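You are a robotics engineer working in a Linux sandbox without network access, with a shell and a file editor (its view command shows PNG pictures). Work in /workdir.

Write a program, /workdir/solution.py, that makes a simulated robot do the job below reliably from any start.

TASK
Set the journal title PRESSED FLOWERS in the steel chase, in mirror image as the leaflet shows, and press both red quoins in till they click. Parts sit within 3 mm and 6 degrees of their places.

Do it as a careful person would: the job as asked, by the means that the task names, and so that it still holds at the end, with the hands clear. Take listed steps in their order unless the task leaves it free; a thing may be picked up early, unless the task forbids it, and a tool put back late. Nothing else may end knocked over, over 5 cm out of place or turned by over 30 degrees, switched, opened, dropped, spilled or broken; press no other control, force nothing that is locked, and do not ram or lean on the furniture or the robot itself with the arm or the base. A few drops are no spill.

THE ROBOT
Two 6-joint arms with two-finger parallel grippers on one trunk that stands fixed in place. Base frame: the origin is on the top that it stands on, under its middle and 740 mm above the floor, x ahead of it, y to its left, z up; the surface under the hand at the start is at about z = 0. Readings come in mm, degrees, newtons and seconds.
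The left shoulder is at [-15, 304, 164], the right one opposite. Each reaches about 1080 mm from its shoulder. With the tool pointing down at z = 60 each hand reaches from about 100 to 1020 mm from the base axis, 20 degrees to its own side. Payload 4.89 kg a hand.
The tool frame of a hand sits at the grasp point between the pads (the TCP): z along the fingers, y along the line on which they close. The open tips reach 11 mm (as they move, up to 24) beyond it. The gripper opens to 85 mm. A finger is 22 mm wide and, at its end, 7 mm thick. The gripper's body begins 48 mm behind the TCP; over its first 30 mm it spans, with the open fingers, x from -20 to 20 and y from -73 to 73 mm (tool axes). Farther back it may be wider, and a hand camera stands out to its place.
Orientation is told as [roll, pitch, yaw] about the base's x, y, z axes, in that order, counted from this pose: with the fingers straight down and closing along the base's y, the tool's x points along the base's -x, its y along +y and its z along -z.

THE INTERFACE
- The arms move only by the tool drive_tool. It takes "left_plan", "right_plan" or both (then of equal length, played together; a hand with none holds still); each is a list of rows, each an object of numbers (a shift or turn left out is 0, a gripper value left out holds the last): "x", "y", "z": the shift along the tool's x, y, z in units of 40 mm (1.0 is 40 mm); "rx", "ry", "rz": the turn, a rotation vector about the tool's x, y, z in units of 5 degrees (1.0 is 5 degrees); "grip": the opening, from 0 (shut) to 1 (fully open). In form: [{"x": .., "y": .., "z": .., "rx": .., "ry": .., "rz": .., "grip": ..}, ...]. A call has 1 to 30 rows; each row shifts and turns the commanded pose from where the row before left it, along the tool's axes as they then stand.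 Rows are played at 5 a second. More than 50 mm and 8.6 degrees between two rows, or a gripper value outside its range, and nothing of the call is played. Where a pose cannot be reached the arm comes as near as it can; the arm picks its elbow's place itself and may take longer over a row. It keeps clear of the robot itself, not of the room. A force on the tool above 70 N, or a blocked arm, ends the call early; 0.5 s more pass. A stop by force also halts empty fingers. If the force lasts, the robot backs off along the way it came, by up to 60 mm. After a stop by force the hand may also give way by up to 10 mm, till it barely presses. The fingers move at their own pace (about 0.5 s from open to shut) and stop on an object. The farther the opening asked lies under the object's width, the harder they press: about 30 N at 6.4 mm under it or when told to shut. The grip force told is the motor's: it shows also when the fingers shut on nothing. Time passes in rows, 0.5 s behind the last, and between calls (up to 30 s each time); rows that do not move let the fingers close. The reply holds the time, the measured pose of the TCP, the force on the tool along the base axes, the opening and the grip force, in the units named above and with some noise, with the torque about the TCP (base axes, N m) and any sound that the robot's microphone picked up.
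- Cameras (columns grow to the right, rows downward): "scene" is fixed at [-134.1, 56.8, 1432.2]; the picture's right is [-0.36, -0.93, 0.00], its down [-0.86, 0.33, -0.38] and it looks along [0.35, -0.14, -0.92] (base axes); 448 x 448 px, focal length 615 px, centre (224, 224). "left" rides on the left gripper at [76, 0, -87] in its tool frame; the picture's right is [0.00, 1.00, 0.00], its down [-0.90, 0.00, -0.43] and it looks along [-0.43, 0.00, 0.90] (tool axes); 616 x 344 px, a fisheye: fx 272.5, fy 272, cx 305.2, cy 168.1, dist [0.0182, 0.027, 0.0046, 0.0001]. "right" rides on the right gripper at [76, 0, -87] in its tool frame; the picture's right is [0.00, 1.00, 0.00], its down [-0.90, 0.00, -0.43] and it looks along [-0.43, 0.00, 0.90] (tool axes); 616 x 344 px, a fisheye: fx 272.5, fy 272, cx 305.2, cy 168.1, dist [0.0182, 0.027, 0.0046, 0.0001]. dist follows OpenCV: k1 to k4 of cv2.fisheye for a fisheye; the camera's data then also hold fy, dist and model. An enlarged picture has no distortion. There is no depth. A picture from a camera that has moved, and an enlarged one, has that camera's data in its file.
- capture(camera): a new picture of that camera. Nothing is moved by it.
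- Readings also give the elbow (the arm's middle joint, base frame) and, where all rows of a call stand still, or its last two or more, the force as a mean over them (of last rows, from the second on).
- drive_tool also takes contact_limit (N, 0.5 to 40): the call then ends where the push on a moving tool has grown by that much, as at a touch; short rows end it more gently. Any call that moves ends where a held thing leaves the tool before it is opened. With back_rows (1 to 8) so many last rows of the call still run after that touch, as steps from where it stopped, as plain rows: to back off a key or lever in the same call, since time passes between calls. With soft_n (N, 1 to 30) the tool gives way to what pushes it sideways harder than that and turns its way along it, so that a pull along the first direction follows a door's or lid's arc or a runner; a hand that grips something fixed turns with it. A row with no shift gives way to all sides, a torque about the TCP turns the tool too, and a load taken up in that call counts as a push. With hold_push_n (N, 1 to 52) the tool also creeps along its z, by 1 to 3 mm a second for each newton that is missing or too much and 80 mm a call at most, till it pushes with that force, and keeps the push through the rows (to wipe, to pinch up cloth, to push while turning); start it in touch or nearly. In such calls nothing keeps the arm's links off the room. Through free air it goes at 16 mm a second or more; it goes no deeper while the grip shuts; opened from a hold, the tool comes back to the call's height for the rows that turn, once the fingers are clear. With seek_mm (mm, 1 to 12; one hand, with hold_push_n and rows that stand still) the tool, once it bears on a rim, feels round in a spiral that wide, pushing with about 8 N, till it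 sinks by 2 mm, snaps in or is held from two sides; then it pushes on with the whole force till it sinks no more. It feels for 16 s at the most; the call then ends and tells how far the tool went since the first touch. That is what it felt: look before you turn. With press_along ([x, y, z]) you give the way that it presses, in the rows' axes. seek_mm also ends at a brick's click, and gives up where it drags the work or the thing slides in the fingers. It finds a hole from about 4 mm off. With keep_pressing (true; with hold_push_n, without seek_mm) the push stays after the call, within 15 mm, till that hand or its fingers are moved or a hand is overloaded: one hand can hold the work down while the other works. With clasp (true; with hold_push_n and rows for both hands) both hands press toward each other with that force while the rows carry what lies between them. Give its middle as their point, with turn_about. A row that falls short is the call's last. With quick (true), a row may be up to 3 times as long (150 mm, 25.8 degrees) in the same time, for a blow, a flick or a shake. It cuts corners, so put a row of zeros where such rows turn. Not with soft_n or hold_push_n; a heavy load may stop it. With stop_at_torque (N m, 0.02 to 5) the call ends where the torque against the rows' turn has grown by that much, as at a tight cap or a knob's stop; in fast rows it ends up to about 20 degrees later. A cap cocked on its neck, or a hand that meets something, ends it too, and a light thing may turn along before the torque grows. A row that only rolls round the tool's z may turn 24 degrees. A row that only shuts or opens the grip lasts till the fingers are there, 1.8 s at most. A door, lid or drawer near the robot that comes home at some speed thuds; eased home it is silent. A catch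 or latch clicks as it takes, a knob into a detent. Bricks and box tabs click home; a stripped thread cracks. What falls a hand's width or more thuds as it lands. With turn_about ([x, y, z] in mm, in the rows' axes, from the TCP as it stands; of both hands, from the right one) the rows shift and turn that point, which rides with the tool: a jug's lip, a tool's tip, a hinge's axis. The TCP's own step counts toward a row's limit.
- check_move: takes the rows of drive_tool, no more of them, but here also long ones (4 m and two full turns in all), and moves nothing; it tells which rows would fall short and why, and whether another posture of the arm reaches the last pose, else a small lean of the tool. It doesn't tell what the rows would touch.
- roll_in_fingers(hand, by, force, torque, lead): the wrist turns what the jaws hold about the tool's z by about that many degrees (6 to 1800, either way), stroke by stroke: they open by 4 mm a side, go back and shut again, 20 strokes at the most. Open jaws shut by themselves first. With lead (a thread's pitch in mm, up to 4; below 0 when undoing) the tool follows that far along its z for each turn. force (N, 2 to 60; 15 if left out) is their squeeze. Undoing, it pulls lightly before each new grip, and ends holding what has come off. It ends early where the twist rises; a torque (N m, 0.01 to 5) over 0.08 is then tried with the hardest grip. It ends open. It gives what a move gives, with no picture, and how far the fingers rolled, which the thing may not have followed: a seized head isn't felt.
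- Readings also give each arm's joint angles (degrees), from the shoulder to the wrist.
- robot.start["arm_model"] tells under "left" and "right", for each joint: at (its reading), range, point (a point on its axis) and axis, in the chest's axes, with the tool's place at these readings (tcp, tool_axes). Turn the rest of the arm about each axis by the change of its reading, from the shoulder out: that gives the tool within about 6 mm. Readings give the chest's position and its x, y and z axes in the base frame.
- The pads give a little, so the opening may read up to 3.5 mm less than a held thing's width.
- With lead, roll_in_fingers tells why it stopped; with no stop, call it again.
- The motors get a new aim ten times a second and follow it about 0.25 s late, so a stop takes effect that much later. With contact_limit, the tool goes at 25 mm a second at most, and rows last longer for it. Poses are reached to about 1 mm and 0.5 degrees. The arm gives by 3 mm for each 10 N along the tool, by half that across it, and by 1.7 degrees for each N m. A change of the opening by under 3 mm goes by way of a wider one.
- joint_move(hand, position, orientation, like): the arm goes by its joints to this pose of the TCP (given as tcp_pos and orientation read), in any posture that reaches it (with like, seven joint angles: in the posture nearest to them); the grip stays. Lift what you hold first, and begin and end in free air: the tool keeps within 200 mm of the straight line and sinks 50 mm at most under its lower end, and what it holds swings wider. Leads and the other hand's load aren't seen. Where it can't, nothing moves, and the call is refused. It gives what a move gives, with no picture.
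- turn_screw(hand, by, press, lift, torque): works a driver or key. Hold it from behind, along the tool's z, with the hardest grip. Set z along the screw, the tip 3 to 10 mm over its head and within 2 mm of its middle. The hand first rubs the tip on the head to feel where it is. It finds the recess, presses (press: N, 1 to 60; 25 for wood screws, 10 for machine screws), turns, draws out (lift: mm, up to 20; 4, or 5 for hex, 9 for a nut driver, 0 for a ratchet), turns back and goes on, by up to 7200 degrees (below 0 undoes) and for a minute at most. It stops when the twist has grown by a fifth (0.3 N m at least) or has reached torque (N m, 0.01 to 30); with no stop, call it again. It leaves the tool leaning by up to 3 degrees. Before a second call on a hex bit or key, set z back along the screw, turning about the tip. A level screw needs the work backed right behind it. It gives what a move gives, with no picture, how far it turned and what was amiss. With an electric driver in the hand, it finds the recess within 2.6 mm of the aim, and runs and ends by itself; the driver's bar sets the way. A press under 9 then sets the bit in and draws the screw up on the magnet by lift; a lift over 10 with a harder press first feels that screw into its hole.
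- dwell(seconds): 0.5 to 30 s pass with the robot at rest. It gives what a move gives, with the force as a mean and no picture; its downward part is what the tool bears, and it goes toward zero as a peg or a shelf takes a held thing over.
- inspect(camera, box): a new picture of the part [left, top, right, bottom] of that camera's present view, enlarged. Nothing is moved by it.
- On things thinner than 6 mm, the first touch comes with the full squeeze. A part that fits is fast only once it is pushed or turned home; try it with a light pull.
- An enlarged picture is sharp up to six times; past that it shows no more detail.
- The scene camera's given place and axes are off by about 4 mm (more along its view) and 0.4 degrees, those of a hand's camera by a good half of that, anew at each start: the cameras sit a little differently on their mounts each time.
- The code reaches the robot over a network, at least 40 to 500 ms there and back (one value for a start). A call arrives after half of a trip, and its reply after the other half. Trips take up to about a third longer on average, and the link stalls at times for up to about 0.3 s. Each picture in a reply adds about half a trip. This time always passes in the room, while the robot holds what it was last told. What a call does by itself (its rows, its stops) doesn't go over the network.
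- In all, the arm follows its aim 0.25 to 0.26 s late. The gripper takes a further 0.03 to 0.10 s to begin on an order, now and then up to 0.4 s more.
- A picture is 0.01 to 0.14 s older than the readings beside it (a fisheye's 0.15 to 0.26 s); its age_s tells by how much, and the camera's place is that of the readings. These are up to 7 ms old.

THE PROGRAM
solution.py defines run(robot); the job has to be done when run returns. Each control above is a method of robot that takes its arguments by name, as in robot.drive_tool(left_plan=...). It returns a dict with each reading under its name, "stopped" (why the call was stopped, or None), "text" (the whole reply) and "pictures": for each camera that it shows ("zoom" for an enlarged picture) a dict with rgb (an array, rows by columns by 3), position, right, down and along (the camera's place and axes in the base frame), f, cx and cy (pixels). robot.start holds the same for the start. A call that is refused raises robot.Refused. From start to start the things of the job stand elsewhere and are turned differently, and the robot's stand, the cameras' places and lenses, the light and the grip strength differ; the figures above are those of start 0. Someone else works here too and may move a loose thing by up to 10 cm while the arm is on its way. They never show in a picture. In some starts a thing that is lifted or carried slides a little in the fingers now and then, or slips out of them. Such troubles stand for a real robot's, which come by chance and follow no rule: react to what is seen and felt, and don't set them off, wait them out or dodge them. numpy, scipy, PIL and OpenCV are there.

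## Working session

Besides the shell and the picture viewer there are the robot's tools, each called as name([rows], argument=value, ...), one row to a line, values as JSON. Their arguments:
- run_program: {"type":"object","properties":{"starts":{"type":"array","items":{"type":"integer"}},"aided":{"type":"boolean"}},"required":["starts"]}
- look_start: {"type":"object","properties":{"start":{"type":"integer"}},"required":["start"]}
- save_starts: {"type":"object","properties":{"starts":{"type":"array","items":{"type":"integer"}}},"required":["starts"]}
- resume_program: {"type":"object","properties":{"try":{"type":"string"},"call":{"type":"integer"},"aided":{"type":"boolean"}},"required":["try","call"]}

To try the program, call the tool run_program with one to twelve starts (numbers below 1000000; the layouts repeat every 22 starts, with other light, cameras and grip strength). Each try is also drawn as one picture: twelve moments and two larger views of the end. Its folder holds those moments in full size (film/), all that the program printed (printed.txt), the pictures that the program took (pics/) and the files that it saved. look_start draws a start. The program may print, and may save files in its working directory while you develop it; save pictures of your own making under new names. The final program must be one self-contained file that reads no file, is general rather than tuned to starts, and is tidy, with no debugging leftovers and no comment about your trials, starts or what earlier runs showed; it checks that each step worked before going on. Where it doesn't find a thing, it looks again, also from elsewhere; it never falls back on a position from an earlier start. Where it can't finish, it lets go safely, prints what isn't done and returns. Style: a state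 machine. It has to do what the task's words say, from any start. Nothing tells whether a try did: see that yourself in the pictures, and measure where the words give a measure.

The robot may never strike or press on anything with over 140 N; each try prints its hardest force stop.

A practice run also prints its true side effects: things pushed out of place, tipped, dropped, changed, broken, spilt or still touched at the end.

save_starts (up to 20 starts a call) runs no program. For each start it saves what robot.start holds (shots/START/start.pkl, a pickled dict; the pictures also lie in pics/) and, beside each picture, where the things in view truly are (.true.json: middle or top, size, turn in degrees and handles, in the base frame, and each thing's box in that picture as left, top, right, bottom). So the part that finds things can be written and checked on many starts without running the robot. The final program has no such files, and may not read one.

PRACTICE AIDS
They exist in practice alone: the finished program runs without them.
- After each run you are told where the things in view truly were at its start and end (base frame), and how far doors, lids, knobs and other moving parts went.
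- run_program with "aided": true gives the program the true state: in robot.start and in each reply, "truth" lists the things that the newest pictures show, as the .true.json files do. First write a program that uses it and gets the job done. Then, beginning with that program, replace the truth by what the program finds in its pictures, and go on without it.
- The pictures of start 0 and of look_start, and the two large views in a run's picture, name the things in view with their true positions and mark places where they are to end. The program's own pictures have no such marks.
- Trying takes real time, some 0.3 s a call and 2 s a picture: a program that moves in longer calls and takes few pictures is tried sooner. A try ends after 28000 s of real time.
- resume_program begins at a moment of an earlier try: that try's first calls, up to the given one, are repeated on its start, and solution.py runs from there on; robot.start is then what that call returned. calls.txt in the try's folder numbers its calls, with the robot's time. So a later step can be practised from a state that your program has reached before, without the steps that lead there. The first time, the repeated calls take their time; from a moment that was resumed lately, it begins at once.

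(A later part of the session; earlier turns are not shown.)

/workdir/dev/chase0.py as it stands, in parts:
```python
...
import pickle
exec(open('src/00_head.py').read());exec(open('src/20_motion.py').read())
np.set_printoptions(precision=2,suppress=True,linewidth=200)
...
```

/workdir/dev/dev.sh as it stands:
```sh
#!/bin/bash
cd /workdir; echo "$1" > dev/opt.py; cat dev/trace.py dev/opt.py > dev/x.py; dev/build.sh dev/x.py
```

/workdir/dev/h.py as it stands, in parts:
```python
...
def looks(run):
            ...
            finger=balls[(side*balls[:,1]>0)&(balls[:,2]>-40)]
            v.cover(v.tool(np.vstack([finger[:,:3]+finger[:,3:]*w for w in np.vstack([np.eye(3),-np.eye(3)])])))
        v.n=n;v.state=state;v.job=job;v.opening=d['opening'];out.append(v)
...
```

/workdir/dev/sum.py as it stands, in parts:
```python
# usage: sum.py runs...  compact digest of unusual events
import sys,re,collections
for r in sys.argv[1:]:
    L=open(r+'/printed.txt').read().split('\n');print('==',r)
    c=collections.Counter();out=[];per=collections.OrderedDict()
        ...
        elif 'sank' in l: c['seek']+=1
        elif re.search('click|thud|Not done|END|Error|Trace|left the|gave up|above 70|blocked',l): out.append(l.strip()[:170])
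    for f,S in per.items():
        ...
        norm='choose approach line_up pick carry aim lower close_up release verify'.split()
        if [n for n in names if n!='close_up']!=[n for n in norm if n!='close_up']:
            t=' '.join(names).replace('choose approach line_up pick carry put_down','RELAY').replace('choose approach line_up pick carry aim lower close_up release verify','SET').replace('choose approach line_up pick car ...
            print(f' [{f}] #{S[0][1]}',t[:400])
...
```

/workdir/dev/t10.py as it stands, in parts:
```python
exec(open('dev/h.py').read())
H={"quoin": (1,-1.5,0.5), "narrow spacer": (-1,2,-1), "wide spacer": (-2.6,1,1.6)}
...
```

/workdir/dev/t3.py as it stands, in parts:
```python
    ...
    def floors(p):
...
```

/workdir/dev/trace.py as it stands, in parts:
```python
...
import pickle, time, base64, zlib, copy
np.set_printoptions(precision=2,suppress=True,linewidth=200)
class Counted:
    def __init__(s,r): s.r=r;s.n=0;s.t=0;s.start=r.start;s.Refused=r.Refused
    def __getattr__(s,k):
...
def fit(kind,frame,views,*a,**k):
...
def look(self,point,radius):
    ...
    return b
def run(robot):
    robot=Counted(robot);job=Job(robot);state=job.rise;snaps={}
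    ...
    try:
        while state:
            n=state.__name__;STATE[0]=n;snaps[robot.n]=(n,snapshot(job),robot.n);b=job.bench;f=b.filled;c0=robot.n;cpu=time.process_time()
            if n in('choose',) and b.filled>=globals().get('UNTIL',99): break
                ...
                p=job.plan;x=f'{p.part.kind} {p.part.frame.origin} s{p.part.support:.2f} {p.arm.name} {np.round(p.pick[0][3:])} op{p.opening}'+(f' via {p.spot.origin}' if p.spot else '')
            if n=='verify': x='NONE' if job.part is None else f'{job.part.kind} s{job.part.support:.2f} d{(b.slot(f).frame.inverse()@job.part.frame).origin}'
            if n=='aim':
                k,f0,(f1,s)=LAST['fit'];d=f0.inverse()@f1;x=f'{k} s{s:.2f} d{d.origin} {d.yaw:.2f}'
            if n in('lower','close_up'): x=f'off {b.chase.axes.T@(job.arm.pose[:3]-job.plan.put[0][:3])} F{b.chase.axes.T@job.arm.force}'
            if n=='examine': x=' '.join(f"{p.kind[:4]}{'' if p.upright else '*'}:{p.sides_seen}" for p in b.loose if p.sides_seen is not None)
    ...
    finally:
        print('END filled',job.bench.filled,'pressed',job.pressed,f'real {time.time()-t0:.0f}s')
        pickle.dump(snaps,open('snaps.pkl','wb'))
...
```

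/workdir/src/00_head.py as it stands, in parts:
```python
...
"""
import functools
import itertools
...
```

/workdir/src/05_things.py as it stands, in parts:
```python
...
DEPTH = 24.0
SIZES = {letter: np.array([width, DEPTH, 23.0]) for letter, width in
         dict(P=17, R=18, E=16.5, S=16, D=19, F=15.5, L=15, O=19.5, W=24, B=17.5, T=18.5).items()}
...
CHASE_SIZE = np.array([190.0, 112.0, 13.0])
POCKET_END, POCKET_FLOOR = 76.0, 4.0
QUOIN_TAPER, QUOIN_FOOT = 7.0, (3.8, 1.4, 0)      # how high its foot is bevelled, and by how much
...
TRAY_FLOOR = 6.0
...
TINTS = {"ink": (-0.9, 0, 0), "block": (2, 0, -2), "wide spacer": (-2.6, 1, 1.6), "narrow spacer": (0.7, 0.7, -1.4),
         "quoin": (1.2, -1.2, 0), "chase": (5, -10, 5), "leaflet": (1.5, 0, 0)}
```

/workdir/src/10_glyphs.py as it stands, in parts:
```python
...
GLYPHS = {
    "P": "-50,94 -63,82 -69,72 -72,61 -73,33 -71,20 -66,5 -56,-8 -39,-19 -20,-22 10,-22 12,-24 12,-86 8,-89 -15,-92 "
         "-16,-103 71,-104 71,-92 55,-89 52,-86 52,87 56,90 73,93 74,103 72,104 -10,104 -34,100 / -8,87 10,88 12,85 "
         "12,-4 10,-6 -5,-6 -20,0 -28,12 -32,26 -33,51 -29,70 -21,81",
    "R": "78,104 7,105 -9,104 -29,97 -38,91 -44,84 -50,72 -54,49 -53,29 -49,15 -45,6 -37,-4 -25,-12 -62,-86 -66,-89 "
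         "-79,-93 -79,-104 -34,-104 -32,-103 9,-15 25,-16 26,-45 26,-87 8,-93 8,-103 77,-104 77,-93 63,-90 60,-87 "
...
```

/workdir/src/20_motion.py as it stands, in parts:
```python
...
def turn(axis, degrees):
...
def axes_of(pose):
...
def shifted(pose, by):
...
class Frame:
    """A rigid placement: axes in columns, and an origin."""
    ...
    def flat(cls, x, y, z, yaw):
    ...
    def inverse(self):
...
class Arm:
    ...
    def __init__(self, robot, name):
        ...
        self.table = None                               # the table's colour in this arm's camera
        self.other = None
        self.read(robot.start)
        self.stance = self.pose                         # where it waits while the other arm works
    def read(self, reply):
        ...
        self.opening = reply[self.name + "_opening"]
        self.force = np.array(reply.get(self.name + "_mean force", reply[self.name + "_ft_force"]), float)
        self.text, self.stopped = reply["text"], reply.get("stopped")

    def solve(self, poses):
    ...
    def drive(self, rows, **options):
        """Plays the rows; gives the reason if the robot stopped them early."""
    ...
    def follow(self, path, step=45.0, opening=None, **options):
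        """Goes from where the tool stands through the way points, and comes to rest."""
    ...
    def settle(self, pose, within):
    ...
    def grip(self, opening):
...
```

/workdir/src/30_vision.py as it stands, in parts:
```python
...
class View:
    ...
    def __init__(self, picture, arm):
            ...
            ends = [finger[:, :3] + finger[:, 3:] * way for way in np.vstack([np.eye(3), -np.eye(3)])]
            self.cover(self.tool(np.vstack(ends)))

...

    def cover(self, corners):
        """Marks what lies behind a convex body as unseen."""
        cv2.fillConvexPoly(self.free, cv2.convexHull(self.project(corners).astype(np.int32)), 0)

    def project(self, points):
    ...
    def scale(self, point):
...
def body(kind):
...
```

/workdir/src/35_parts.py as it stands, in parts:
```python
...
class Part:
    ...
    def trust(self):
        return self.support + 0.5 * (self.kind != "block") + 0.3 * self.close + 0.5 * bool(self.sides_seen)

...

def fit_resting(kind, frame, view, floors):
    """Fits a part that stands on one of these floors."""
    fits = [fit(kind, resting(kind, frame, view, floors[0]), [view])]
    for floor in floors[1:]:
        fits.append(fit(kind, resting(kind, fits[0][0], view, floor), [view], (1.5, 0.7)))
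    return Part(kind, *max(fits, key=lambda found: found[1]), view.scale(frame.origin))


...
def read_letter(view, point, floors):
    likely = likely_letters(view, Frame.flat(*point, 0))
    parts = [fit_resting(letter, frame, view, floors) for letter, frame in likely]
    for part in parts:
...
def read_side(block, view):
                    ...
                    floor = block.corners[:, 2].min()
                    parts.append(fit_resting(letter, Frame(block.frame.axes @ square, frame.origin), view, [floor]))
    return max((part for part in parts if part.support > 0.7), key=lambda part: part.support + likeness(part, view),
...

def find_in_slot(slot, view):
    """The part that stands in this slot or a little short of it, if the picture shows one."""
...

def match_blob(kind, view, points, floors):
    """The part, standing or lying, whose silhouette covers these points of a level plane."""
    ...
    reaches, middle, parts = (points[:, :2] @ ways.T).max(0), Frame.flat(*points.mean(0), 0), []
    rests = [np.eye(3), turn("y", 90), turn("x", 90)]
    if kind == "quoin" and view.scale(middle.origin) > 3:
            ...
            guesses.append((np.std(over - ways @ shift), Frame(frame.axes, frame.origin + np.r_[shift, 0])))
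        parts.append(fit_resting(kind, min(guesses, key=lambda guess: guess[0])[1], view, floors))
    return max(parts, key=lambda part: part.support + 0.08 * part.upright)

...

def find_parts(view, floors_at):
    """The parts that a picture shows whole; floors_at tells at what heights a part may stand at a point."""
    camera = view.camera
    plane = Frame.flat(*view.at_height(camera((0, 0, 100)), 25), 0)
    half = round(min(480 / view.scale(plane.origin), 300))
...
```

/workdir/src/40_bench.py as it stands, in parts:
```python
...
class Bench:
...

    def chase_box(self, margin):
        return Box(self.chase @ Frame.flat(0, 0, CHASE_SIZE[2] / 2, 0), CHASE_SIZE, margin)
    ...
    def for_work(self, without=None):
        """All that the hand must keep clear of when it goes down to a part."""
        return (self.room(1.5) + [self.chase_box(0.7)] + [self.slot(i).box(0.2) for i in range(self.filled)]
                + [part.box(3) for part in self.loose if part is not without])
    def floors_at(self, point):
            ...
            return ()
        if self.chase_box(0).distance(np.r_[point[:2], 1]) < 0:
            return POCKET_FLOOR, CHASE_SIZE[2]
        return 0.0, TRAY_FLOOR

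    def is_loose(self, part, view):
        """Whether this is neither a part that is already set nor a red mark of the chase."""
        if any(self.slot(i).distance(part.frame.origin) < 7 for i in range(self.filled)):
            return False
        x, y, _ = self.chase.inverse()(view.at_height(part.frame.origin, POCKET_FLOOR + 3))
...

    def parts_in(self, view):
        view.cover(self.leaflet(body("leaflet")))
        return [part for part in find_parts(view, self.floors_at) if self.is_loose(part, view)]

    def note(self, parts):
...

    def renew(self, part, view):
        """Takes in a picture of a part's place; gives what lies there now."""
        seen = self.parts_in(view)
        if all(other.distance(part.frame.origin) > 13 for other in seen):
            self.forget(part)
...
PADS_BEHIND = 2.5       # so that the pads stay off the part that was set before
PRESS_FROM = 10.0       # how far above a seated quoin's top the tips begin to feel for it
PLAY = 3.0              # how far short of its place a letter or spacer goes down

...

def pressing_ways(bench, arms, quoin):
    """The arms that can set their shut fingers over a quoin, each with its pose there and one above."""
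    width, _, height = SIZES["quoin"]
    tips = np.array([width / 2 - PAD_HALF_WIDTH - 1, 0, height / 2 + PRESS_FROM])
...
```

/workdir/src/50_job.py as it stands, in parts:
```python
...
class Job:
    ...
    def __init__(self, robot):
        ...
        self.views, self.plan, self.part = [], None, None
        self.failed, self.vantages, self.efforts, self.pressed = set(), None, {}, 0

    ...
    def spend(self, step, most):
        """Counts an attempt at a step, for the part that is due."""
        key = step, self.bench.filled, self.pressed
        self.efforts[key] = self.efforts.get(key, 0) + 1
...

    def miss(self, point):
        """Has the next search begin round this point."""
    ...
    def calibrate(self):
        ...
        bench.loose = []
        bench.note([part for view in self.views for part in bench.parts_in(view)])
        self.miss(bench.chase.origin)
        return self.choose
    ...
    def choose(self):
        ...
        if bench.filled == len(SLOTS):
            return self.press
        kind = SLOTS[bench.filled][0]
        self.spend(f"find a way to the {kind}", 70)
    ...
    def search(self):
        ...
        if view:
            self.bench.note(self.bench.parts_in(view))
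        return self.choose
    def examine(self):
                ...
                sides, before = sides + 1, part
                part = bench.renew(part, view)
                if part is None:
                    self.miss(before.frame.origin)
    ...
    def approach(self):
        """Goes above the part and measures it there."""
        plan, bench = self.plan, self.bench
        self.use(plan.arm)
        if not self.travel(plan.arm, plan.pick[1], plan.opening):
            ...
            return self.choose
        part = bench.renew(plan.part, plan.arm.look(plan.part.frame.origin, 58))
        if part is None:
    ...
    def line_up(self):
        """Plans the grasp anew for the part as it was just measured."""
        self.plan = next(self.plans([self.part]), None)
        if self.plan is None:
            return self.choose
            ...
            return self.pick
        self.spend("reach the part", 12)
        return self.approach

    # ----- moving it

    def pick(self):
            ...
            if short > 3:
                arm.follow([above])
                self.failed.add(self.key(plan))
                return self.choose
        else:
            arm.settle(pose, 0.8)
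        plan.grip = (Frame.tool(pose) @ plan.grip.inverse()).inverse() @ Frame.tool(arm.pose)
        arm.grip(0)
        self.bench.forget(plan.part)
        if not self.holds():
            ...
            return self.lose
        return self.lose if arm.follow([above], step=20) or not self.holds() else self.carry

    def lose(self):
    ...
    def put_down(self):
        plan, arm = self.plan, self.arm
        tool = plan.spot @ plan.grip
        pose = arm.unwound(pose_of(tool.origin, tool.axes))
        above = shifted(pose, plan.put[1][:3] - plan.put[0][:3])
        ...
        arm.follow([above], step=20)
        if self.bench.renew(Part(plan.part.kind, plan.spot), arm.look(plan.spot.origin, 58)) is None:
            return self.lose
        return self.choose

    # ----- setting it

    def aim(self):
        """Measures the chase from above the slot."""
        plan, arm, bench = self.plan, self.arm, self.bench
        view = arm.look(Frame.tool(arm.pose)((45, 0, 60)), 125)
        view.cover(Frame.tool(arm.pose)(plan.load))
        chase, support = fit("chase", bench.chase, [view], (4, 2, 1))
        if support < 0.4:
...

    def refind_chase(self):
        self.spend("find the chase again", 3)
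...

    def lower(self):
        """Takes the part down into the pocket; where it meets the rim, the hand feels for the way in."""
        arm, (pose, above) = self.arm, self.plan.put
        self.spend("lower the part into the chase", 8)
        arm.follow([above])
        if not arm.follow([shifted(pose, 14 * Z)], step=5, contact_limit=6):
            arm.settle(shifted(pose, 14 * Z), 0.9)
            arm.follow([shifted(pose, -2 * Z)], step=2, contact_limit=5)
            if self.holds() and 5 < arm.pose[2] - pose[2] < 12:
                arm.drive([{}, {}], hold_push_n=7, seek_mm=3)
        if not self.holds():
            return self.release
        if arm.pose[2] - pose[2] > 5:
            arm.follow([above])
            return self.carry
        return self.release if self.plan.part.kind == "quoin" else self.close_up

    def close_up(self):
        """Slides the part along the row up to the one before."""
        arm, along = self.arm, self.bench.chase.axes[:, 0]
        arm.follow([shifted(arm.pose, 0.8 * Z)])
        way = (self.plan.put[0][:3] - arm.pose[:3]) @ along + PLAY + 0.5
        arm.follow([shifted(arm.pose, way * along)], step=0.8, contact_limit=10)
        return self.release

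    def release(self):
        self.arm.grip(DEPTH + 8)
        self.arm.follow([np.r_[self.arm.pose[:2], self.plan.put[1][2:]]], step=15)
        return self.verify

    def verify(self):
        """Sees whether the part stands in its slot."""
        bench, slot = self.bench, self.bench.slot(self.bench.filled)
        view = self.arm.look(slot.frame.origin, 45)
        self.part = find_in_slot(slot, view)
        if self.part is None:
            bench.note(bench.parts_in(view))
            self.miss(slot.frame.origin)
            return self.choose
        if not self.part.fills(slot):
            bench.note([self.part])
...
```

```bash
cd /workdir && cp -r src dev/src_019 && python3 - <<'E'
import re
def sub(f,a,b,n=1):
    s=open(f).read();assert s.count(a)>=1,(f,a);assert n==0 or s.count(a)==n,(f,a,s.count(a));open(f,'w').write(s.replace(a,b))
f='src/00_head.py'
sub(f,"import functools","import contextlib\nimport copy\nimport functools")
f='src/05_things.py'
sub(f,"POCKET_END, POCKET_FLOOR = 76.0, 4.0","POCKET_END, POCKET_FLOOR, TYPE_TOP = 76.0, 4.0, 27.0")
sub(f,'''"leaflet": (1.5, 0, 0)}
''','''"leaflet": (1.5, 0, 0)}
# The same for the tops of the plain parts against wood and steel.
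TOP_TINTS = {"quoin": (0.8, -1.2, 0.4), "narrow spacer": (-0.5, 1.6, -1.1), "wide spacer": (-2.6, 1, 1.6)}
''')
f='src/20_motion.py'
sub(f,'''        self.other = None
        self.read''','''        self.other, self.clicked = None, False
        self.read''')
sub(f,'''        self.force = np.array(reply.get(self.name + "_mean force", reply[self.name + "_ft_force"]), float)
        self.text, self.stopped = reply["text"], reply.get("stopped")
''','''        self.loaded = self.opening > 5 and reply[self.name + "_grip_force"] > 5
        self.stopped = reply.get("stopped")
        self.clicked |= "snap" in reply.get("heard", "")
''')
f='src/30_vision.py'
sub(f,"            self.cover(self.tool(np.vstack(ends)))","            self.free = self.without(self.tool(np.vstack(ends))).free")
sub(f,'''    def cover(self, corners):
        """Marks what lies behind a convex body as unseen."""
        cv2.fillConvexPoly(self.free, cv2.convexHull(self.project(corners).astype(np.int32)), 0)
''','''    def without(self, corners):
        """The same picture, less what a convex body covers in it."""
        view = copy.copy(self)
        view.free = cv2.fillConvexPoly(self.free.copy(), cv2.convexHull(self.project(corners).astype(np.int32)), 0)
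        return view
''')
f='src/35_parts.py'
sub(f,'''        return self.support + 0.5 * (self.kind != "block") + 0.3 * self.close + 0.5 * bool(self.sides_seen)''',
'''        examined = bool(self.sides_seen) and self.kind not in TOP_TINTS
        return self.support + 0.5 * (self.kind != "block") + 0.3 * self.close + 0.5 * examined''')
sub(f,'''def fit_resting(kind, frame, view, floors):
    """Fits a part that stands on one of these floors."""
    fits = [fit(kind, resting(kind, frame, view, floors[0]), [view])]
    for floor in floors[1:]:
        fits.append(fit(kind, resting(kind, fits[0][0], view, floor), [view], (1.5, 0.7)))
    return Part(kind, *max(fits, key=lambda found: found[1]), view.scale(frame.origin))
''','''def fit_resting(kind, frame, views, floors):
    """Fits a part that stands on one of these floors, where the first picture shows this frame."""
    fits = [fit(kind, resting(kind, frame, views[0], floor), views) for floor in floors]
    return Part(kind, *max(fits, key=lambda found: found[1]), views[0].scale(frame.origin))
''')
sub(f,"fit_resting(letter, frame, view, floors)","fit_resting(letter, frame, [view], floors)")
sub(f,"frame.origin), view, [floor]))","frame.origin), [view], [floor]))")
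s=open(f).read();a=s.index("def find_in_slot");b=s.index("def match_blob")
s=s[:a]+'''def top_colour(part, view):
    """How clearly the picture has the colour of a spacer or quoin where its top should be; 0.25 is enough."""
    size = SIZES[part.kind]
    logs, _ = view.flattened(part.frame @ Frame.flat(0, 0, size[2] / 2 + 1, 0), size[:2] / 2 - 3)
    return np.percentile((logs - view.arm.table) @ TOP_TINTS[part.kind], 25)


def find_in_slot(slot, before, view):
    """The part that stands in this slot, behind the one before, or a little short of it; or None."""
    if slot.kind == "quoin":
        return slot if top_colour(slot, view) > 0.25 else None
    views = [view if slot.kind in GLYPHS else view.without(before.corners)]
    fits = [fit(slot.kind, slot.frame @ Frame.flat(-short, 0, 0, 0), views) for short in (0, 3, 6)]
    part = Part(slot.kind, *max(fits, key=lambda found: found[1]), view.scale(slot.frame.origin))
    return part if part.support + (0 if slot.kind in GLYPHS else top_colour(part, view) / 2) > 0.65 else None


'''+s[b:];open(f,'w').write(s)
sub(f,"def match_blob(kind, view, points, floors):","def match_blob(kind, views, points, floors):")
sub(f,"    rests = [np.eye(3), turn(\"y\", 90), turn(\"x\", 90)]","    view, rests = views[0], [np.eye(3), turn(\"y\", 90), turn(\"x\", 90)]")
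sub(f,"[1], view, floors))\n    return max(parts, key=lambda part: part.support + 0.08","[1], views, floors))\n    return max(parts, key=lambda part: part.support + 0.08")
sub(f,'''def find_parts(view, floors_at):
    """The parts that a picture shows whole; floors_at tells at what heights a part may stand at a point."""
    camera = view.camera
    plane = Frame.flat(*view.at_height(camera((0, 0, 100)), 25), 0)''','''def find_parts(views, floors_at, height):
    """The parts with tops at about this height that the first picture shows whole; the others help to measure them.

    floors_at tells at what heights a part may stand at a point.
    """
    view = views[0]
    plane = Frame.flat(*view.at_height(view.camera((0, 0, 100)), height), 0)''')
sub(f,"match_blob(kind, view, points","match_blob(kind, views, points")
f='src/40_bench.py'
sub(f,'''        if self.chase_box(0).distance(np.r_[point[:2], 1]) < 0:
            return POCKET_FLOOR, CHASE_SIZE[2]
        return 0.0, TRAY_FLOOR
''','''        if any(part.distance(point) < 20 for part in self.set_parts()):
            return POCKET_FLOOR, CHASE_SIZE[2], TYPE_TOP
        if self.chase_box(0).distance(np.r_[point[:2], 1]) < 0:
            return POCKET_FLOOR, CHASE_SIZE[2]
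        return 0.0, TRAY_FLOOR
''')
sub(f,'''    def chase_box(self''','''    def set_parts(self):
        return [self.slot(i) for i in range(self.filled)]

    def chase_box(self''')
sub(f,"[self.slot(i).box(0.2) for i in range(self.filled)]","[part.box(0.2) for part in self.set_parts()]")
sub(f,'''        if any(self.slot(i).distance(part.frame.origin) < 7 for i in range(self.filled)):
''','''        if part.frame.origin[2] < TYPE_TOP and any(other.distance(part.frame.origin) < 7 for other in self.set_parts()):
''')
sub(f,'''    def parts_in(self, view):
        view.cover(self.leaflet(body("leaflet")))
        return [part for part in find_parts(view, self.floors_at) if self.is_loose(part, view)]
''','''    def parts_in(self, views, height=25.0):
        views = [view.without(self.leaflet(body("leaflet"))) for view in views]
        return [part for part in find_parts(views, self.floors_at, height) if self.is_loose(part, views[0])]
''')
sub(f,'''    def renew(self, part, view):
        """Takes in a picture of a part's place; gives what lies there now."""
        seen = self.parts_in(view)
''','''    def renew(self, part, views):
        """Takes in pictures of a part's place; gives what lies there now."""
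        seen = self.parts_in(views, max(25.0, part.corners[:, 2].max()))
''')
sub(f,"PRESS_FROM = 10.0       # how far above a seated quoin's top the tips begin to feel for it\n","")
s=open(f).read();s=s[:s.index("\n\ndef pressing_ways")];open(f,'w').write(s)

f='src/50_job.py'
sub(f,"self.failed, self.vantages, self.efforts, self.pressed = set(), None, {}, 0","self.failed, self.vantages, self.efforts, self.locked = set(), None, {}, False")
sub(f,"key = step, self.bench.filled, self.pressed","key = step, self.bench.filled")
sub(f,'''    def miss(self, point):''','''    def measure(self, part, view):
        """What lies in a part's place now. A picture from a little aside tells how high a part without print lies."""
        arm, here, views = self.arm, self.arm.pose, [view]
        for aside in () if part.kind in GLYPHS else (40, -40):
            if len(views) < 2 and self.travel(arm, shifted(here, aside * axes_of(here)[:, 1])):
                views.append(arm.look(part.frame.origin, 50))
                self.travel(arm, here)
        return self.bench.renew(part, views)

    def track_chase(self, load=None):
        """Measures the chase from above a slot; tells whether it is still about where it was."""
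        tool = Frame.tool(self.arm.pose)
        view = self.arm.look(tool((45, 0, 60)), 125)
        chase, support = fit("chase", self.bench.chase, [view if load is None else view.without(tool(load))], (5, 2, 1))
        if support > 0.4:
            self.bench.chase = chase
        return support > 0.4

    def miss(self, point):''')
sub(f,"bench.parts_in(view)])\n        self.miss","bench.parts_in([view])])\n        self.miss")
sub(f,"            return self.press\n        kind","            return self.review\n        kind")
sub(f,"self.bench.parts_in(view))","self.bench.parts_in([view]))")
sub(f,"part = bench.renew(part, view)\n","part = self.measure(part, view)\n")
sub(f,'''        plan, bench = self.plan, self.bench
        self.use(plan.arm)''','''        plan = self.plan
        self.use(plan.arm)''')
sub(f,"part = bench.renew(plan.part, plan.arm.look(plan.part.frame.origin, 58))","part = self.measure(plan.part, plan.arm.look(plan.part.frame.origin, 58))")
sub(f,'''        self.plan = next(self.plans([self.part]), None)
        if self.plan is None:''','''        before, self.plan = self.plan, next(self.plans([self.part]), None)
        if self.plan is None:''')
sub(f,'''        self.spend("reach the part", 12)
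''','''        self.spend("reach the part", 12)
        if self.plan.name != before.name:
            self.failed.add(self.key(before))
''')
sub(f,'''        return self.lose if arm.follow([above], step=20) or not self.holds() else self.carry
''','''        if arm.follow([above], step=5, contact_limit=12) and self.holds():
            self.failed.add(self.key(plan))
            arm.follow([pose], step=2, contact_limit=20)
            arm.grip(plan.opening)
            arm.follow([above])
        return self.carry if self.holds() else self.lose
''')
sub(f,'''            arm.follow([above])
            return self.lose
        arm.follow([shifted(arm.pose, 0.5 * Z)])
''','''            arm.follow([above])
            return self.lose
        if arm.pose[2] - pose[2] > TRAY_FLOOR + 7:
            arm.follow([above])
            self.bench.bare_spots = [spot for spot in self.bench.bare_spots if placed.distance(spot) > 45]
            return self.divert
        arm.follow([shifted(arm.pose, 0.5 * Z)])
''')
sub(f,'''        tool = plan.spot @ plan.grip
''','''        tool, placed = plan.spot @ plan.grip, Part(plan.part.kind, plan.spot)
''')
sub(f,'''        if self.bench.renew(Part(plan.part.kind, plan.spot), arm.look(plan.spot.origin, 58)) is None:
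            return self.lose
        return self.choose
''','''        return self.choose if self.measure(placed, arm.look(plan.spot.origin, 58)) else self.lose
''')
s=open(f).read();a=s.index("    def aim(self)");b=s.index("    def refind_chase")
s=s[:a]+'''    def aim(self):
        if not self.track_chase(self.plan.load):
            return self.refind_chase
        return self.lower if self.plan.aim_at_slot(self.bench) else self.divert

'''+s[b:]
a=s.index("    def lower(self)");b=s.index("def run(robot)")
s=s[:a]+'''    def lower(self):
        """Takes the part down into the pocket; where it meets the rim, the hand feels for the way in."""
        arm, (pose, above) = self.arm, self.plan.put
        self.spend("lower the part into the chase", 8)
        arm.clicked = False
        arm.follow([above])
        if not arm.follow([shifted(pose, 14 * Z)], step=5, contact_limit=6):
            arm.settle(shifted(pose, 14 * Z), 0.9)
            arm.follow([shifted(pose, -2 * Z)], step=2, contact_limit=5)
            if self.holds() and 5 < arm.pose[2] - pose[2] < 12:
                arm.drive([{}, {}], hold_push_n=7, seek_mm=3)
        if self.holds() and arm.pose[2] - pose[2] > 5:
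            arm.follow([above])
            return self.carry
        return self.press if self.plan.part.kind == "quoin" else self.close_up

    def close_up(self):
        """Slides the part along the row up to the one before."""
        arm, along = self.arm, self.bench.chase.axes[:, 0]
        if self.holds():
            arm.follow([shifted(arm.pose, 0.8 * Z)])
            way = (self.plan.put[0][:3] - arm.pose[:3]) @ along + PLAY + 0.2
            arm.follow([shifted(arm.pose, way * along)], step=0.8, contact_limit=6)
        return self.release

    def press(self):
        """Presses the quoin on down till it clicks. One that holds against a light pull is home too."""
        arm, above = self.arm, self.plan.put[1]
        for _ in range(3):
            if self.holds() and not arm.clicked:
                arm.follow([shifted(arm.pose, -6 * Z)], step=0.8, contact_limit=12)
        self.locked = arm.clicked
        if self.holds() and not self.locked:
            arm.follow([self.plan.put[0]])
            self.locked = bool(arm.follow([above], step=1, contact_limit=6)) and self.holds()
        return self.carry if self.holds() and not self.locked else self.release

    def release(self):
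        self.arm.grip(DEPTH + 8)
        self.arm.follow([np.r_[self.arm.pose[:2], self.plan.put[1][2:]]], step=15)
        return self.verify

    def verify(self):
        """Sees whether the part stands in its slot."""
        self.track_chase()
        bench, slot = self.bench, self.bench.slot(self.bench.filled)
        view = self.arm.look(slot.frame.origin, 45)
        self.part = find_in_slot(slot, bench.slot(bench.filled - 1), view)
        if self.part is None:
            bench.note(bench.parts_in([view]))
            self.miss(slot.frame.origin)
            return self.choose
        if not self.part.fills(slot) or slot.kind == "quoin" and not self.locked:
            bench.note([self.part])
            return self.line_up
        bench.loose = [part for part in bench.loose if slot.distance(part.frame.origin) > 7]
        bench.filled += 1
        self.failed = set()
        self.miss(bench.chase.origin)
        return self.choose

    # ----- ending

    def review(self):
        """Looks over the locked chase, from another side if need be, and takes the hand away."""
        bench, unseen = self.bench, range(len(SLOTS))
        for yaw in bench.chase.yaw + np.array([90, -90, 0]):
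            ways = [(yaw + more, slant) for slant in (0, 15, 28) for more in (0, 40, -40)]
            view = self.look_at(bench.chase(CHASE_SIZE * Z), 112, 185, ways) if unseen else None
            if view:
                bench.chase = fit("chase", bench.chase, [view])[0]
                unseen = [i for i in unseen if not is_set(bench.slot(i), view)]
        self.travel(self.arm, self.arm.park)
        print("Not done: not seen in place:" if unseen else "Done.", ", ".join(SLOTS[i][0] for i in unseen))

    def give_up(self, reason):
        """Sets down what the hand holds, takes the hand away and tells what is left to do."""
        arm, plan = self.arm, self.plan
        with contextlib.suppress(self.robot.Refused):
            if arm.loaded:
                if plan.aim_at_table(self.bench, np.round(plan.part.frame.axes[2])):
                    self.travel(arm, plan.put[1], load=plan.load)
                arm.follow([np.r_[arm.pose[:2], 20, arm.pose[3:]]], step=3, contact_limit=3)
                arm.grip(plan.width + 10)
            arm.follow([shifted(arm.pose, RISE * Z)], contact_limit=10)
            self.travel(arm, arm.park)
        print(f"Not done ({reason}). Still to be set:", ", ".join(kind for kind, _ in SLOTS[self.bench.filled:]))


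'''+s[b:];open(f,'w').write(s)
sub('src/35_parts.py','def match_blob(','''def is_set(slot, view):
    """Whether a picture of the whole chase shows the right part in this slot."""
    if slot.kind in TOP_TINTS:
        return top_colour(slot, view) > 0.25
    part = find_in_slot(slot, None, view)
    return part is not None and part.fills(slot)


def match_blob(''')
sub('dev/h.py',"v.cover(v.tool(np.vstack([finger[:,:3]+finger[:,3:]*w for w in np.vstack([np.eye(3),-np.eye(3)])])))","v.free=v.without(v.tool(np.vstack([finger[:,:3]+finger[:,3:]*w for w in np.vstack([np.eye(3),-np.eye(3)])]))).free")
f='dev/trace.py'
sub(f,"np.set_printoptions","import builtins\nTRACE=open('trace.txt','w',buffering=1)\ndef print(*a,**k):\n    builtins.print(*a,file=TRACE)\n    if str(a[0]).startswith(('END','Not done','Done')): builtins.print(*a)\nnp.set_printoptions")
sub(f,"'pressed',job.pressed,","")
sub(f," F{b.chase.axes.T@job.arm.force}'"," F{b.chase.axes.T@robot.F[job.arm.name]}'")
sub(f,"if n in('lower','close_up')","if n in('lower','close_up','press')")
sub(f,"s.Refused=r.Refused","s.Refused=r.Refused;s.F={}")
sub(f,"                extra=[","                s.F[a]=np.array(o[a+'_ft_force'])\n                extra=[")
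sub(f,"""f'{job.part.kind} s{job.part.support:.2f} d{""","""f'{job.part.kind} s{job.part.support:.2f} chase d{(c_0.inverse()@b.chase).origin} d{""")
sub(f,"f=b.filled;c0","f=b.filled;c_0=b.chase;c0")
sub('dev/sum.py',"open(r+'/printed.txt')","open(r+('/trace.txt' if os.path.exists(r+'/trace.txt') else '/printed.txt'))")
sub('dev/sum.py',"import sys,","import os,sys,")
sub('dev/sum.py',"if [n for n in names if n!='close_up']!=[n for n in norm if n!='close_up']:","if [n for n in names if n not in('close_up','press')]!=[n for n in norm if n!='close_up']:")
sub('dev/sum.py',"aim lower release verify","aim lower press release verify")
sub('dev/sum.py',"click|thud|","click|heard|Done|")
E
grep -n "grip_force" -r dev/*.py | head -3; python3 - <<'E'
import pickle
s=pickle.load(open('/workdir/shots/0/start.pkl','rb'));print([k for k in s])
E
dev/dev.sh ""
```

```text
['stopped', 'text', 'time', 'left_tcp_pos', 'left_orientation', 'left_ft_force', 'left_moment', 'left_opening', 'left_grip_force', 'left_joint angles', 'left_elbow', 'right_tcp_pos', 'right_orientation', 'right_ft_force', 'right_moment', 'right_opening', 'right_grip_force', 'right_joint angles', 'right_elbow', 'chest position', 'chest axes', 'pictures', 'arm_model']
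```

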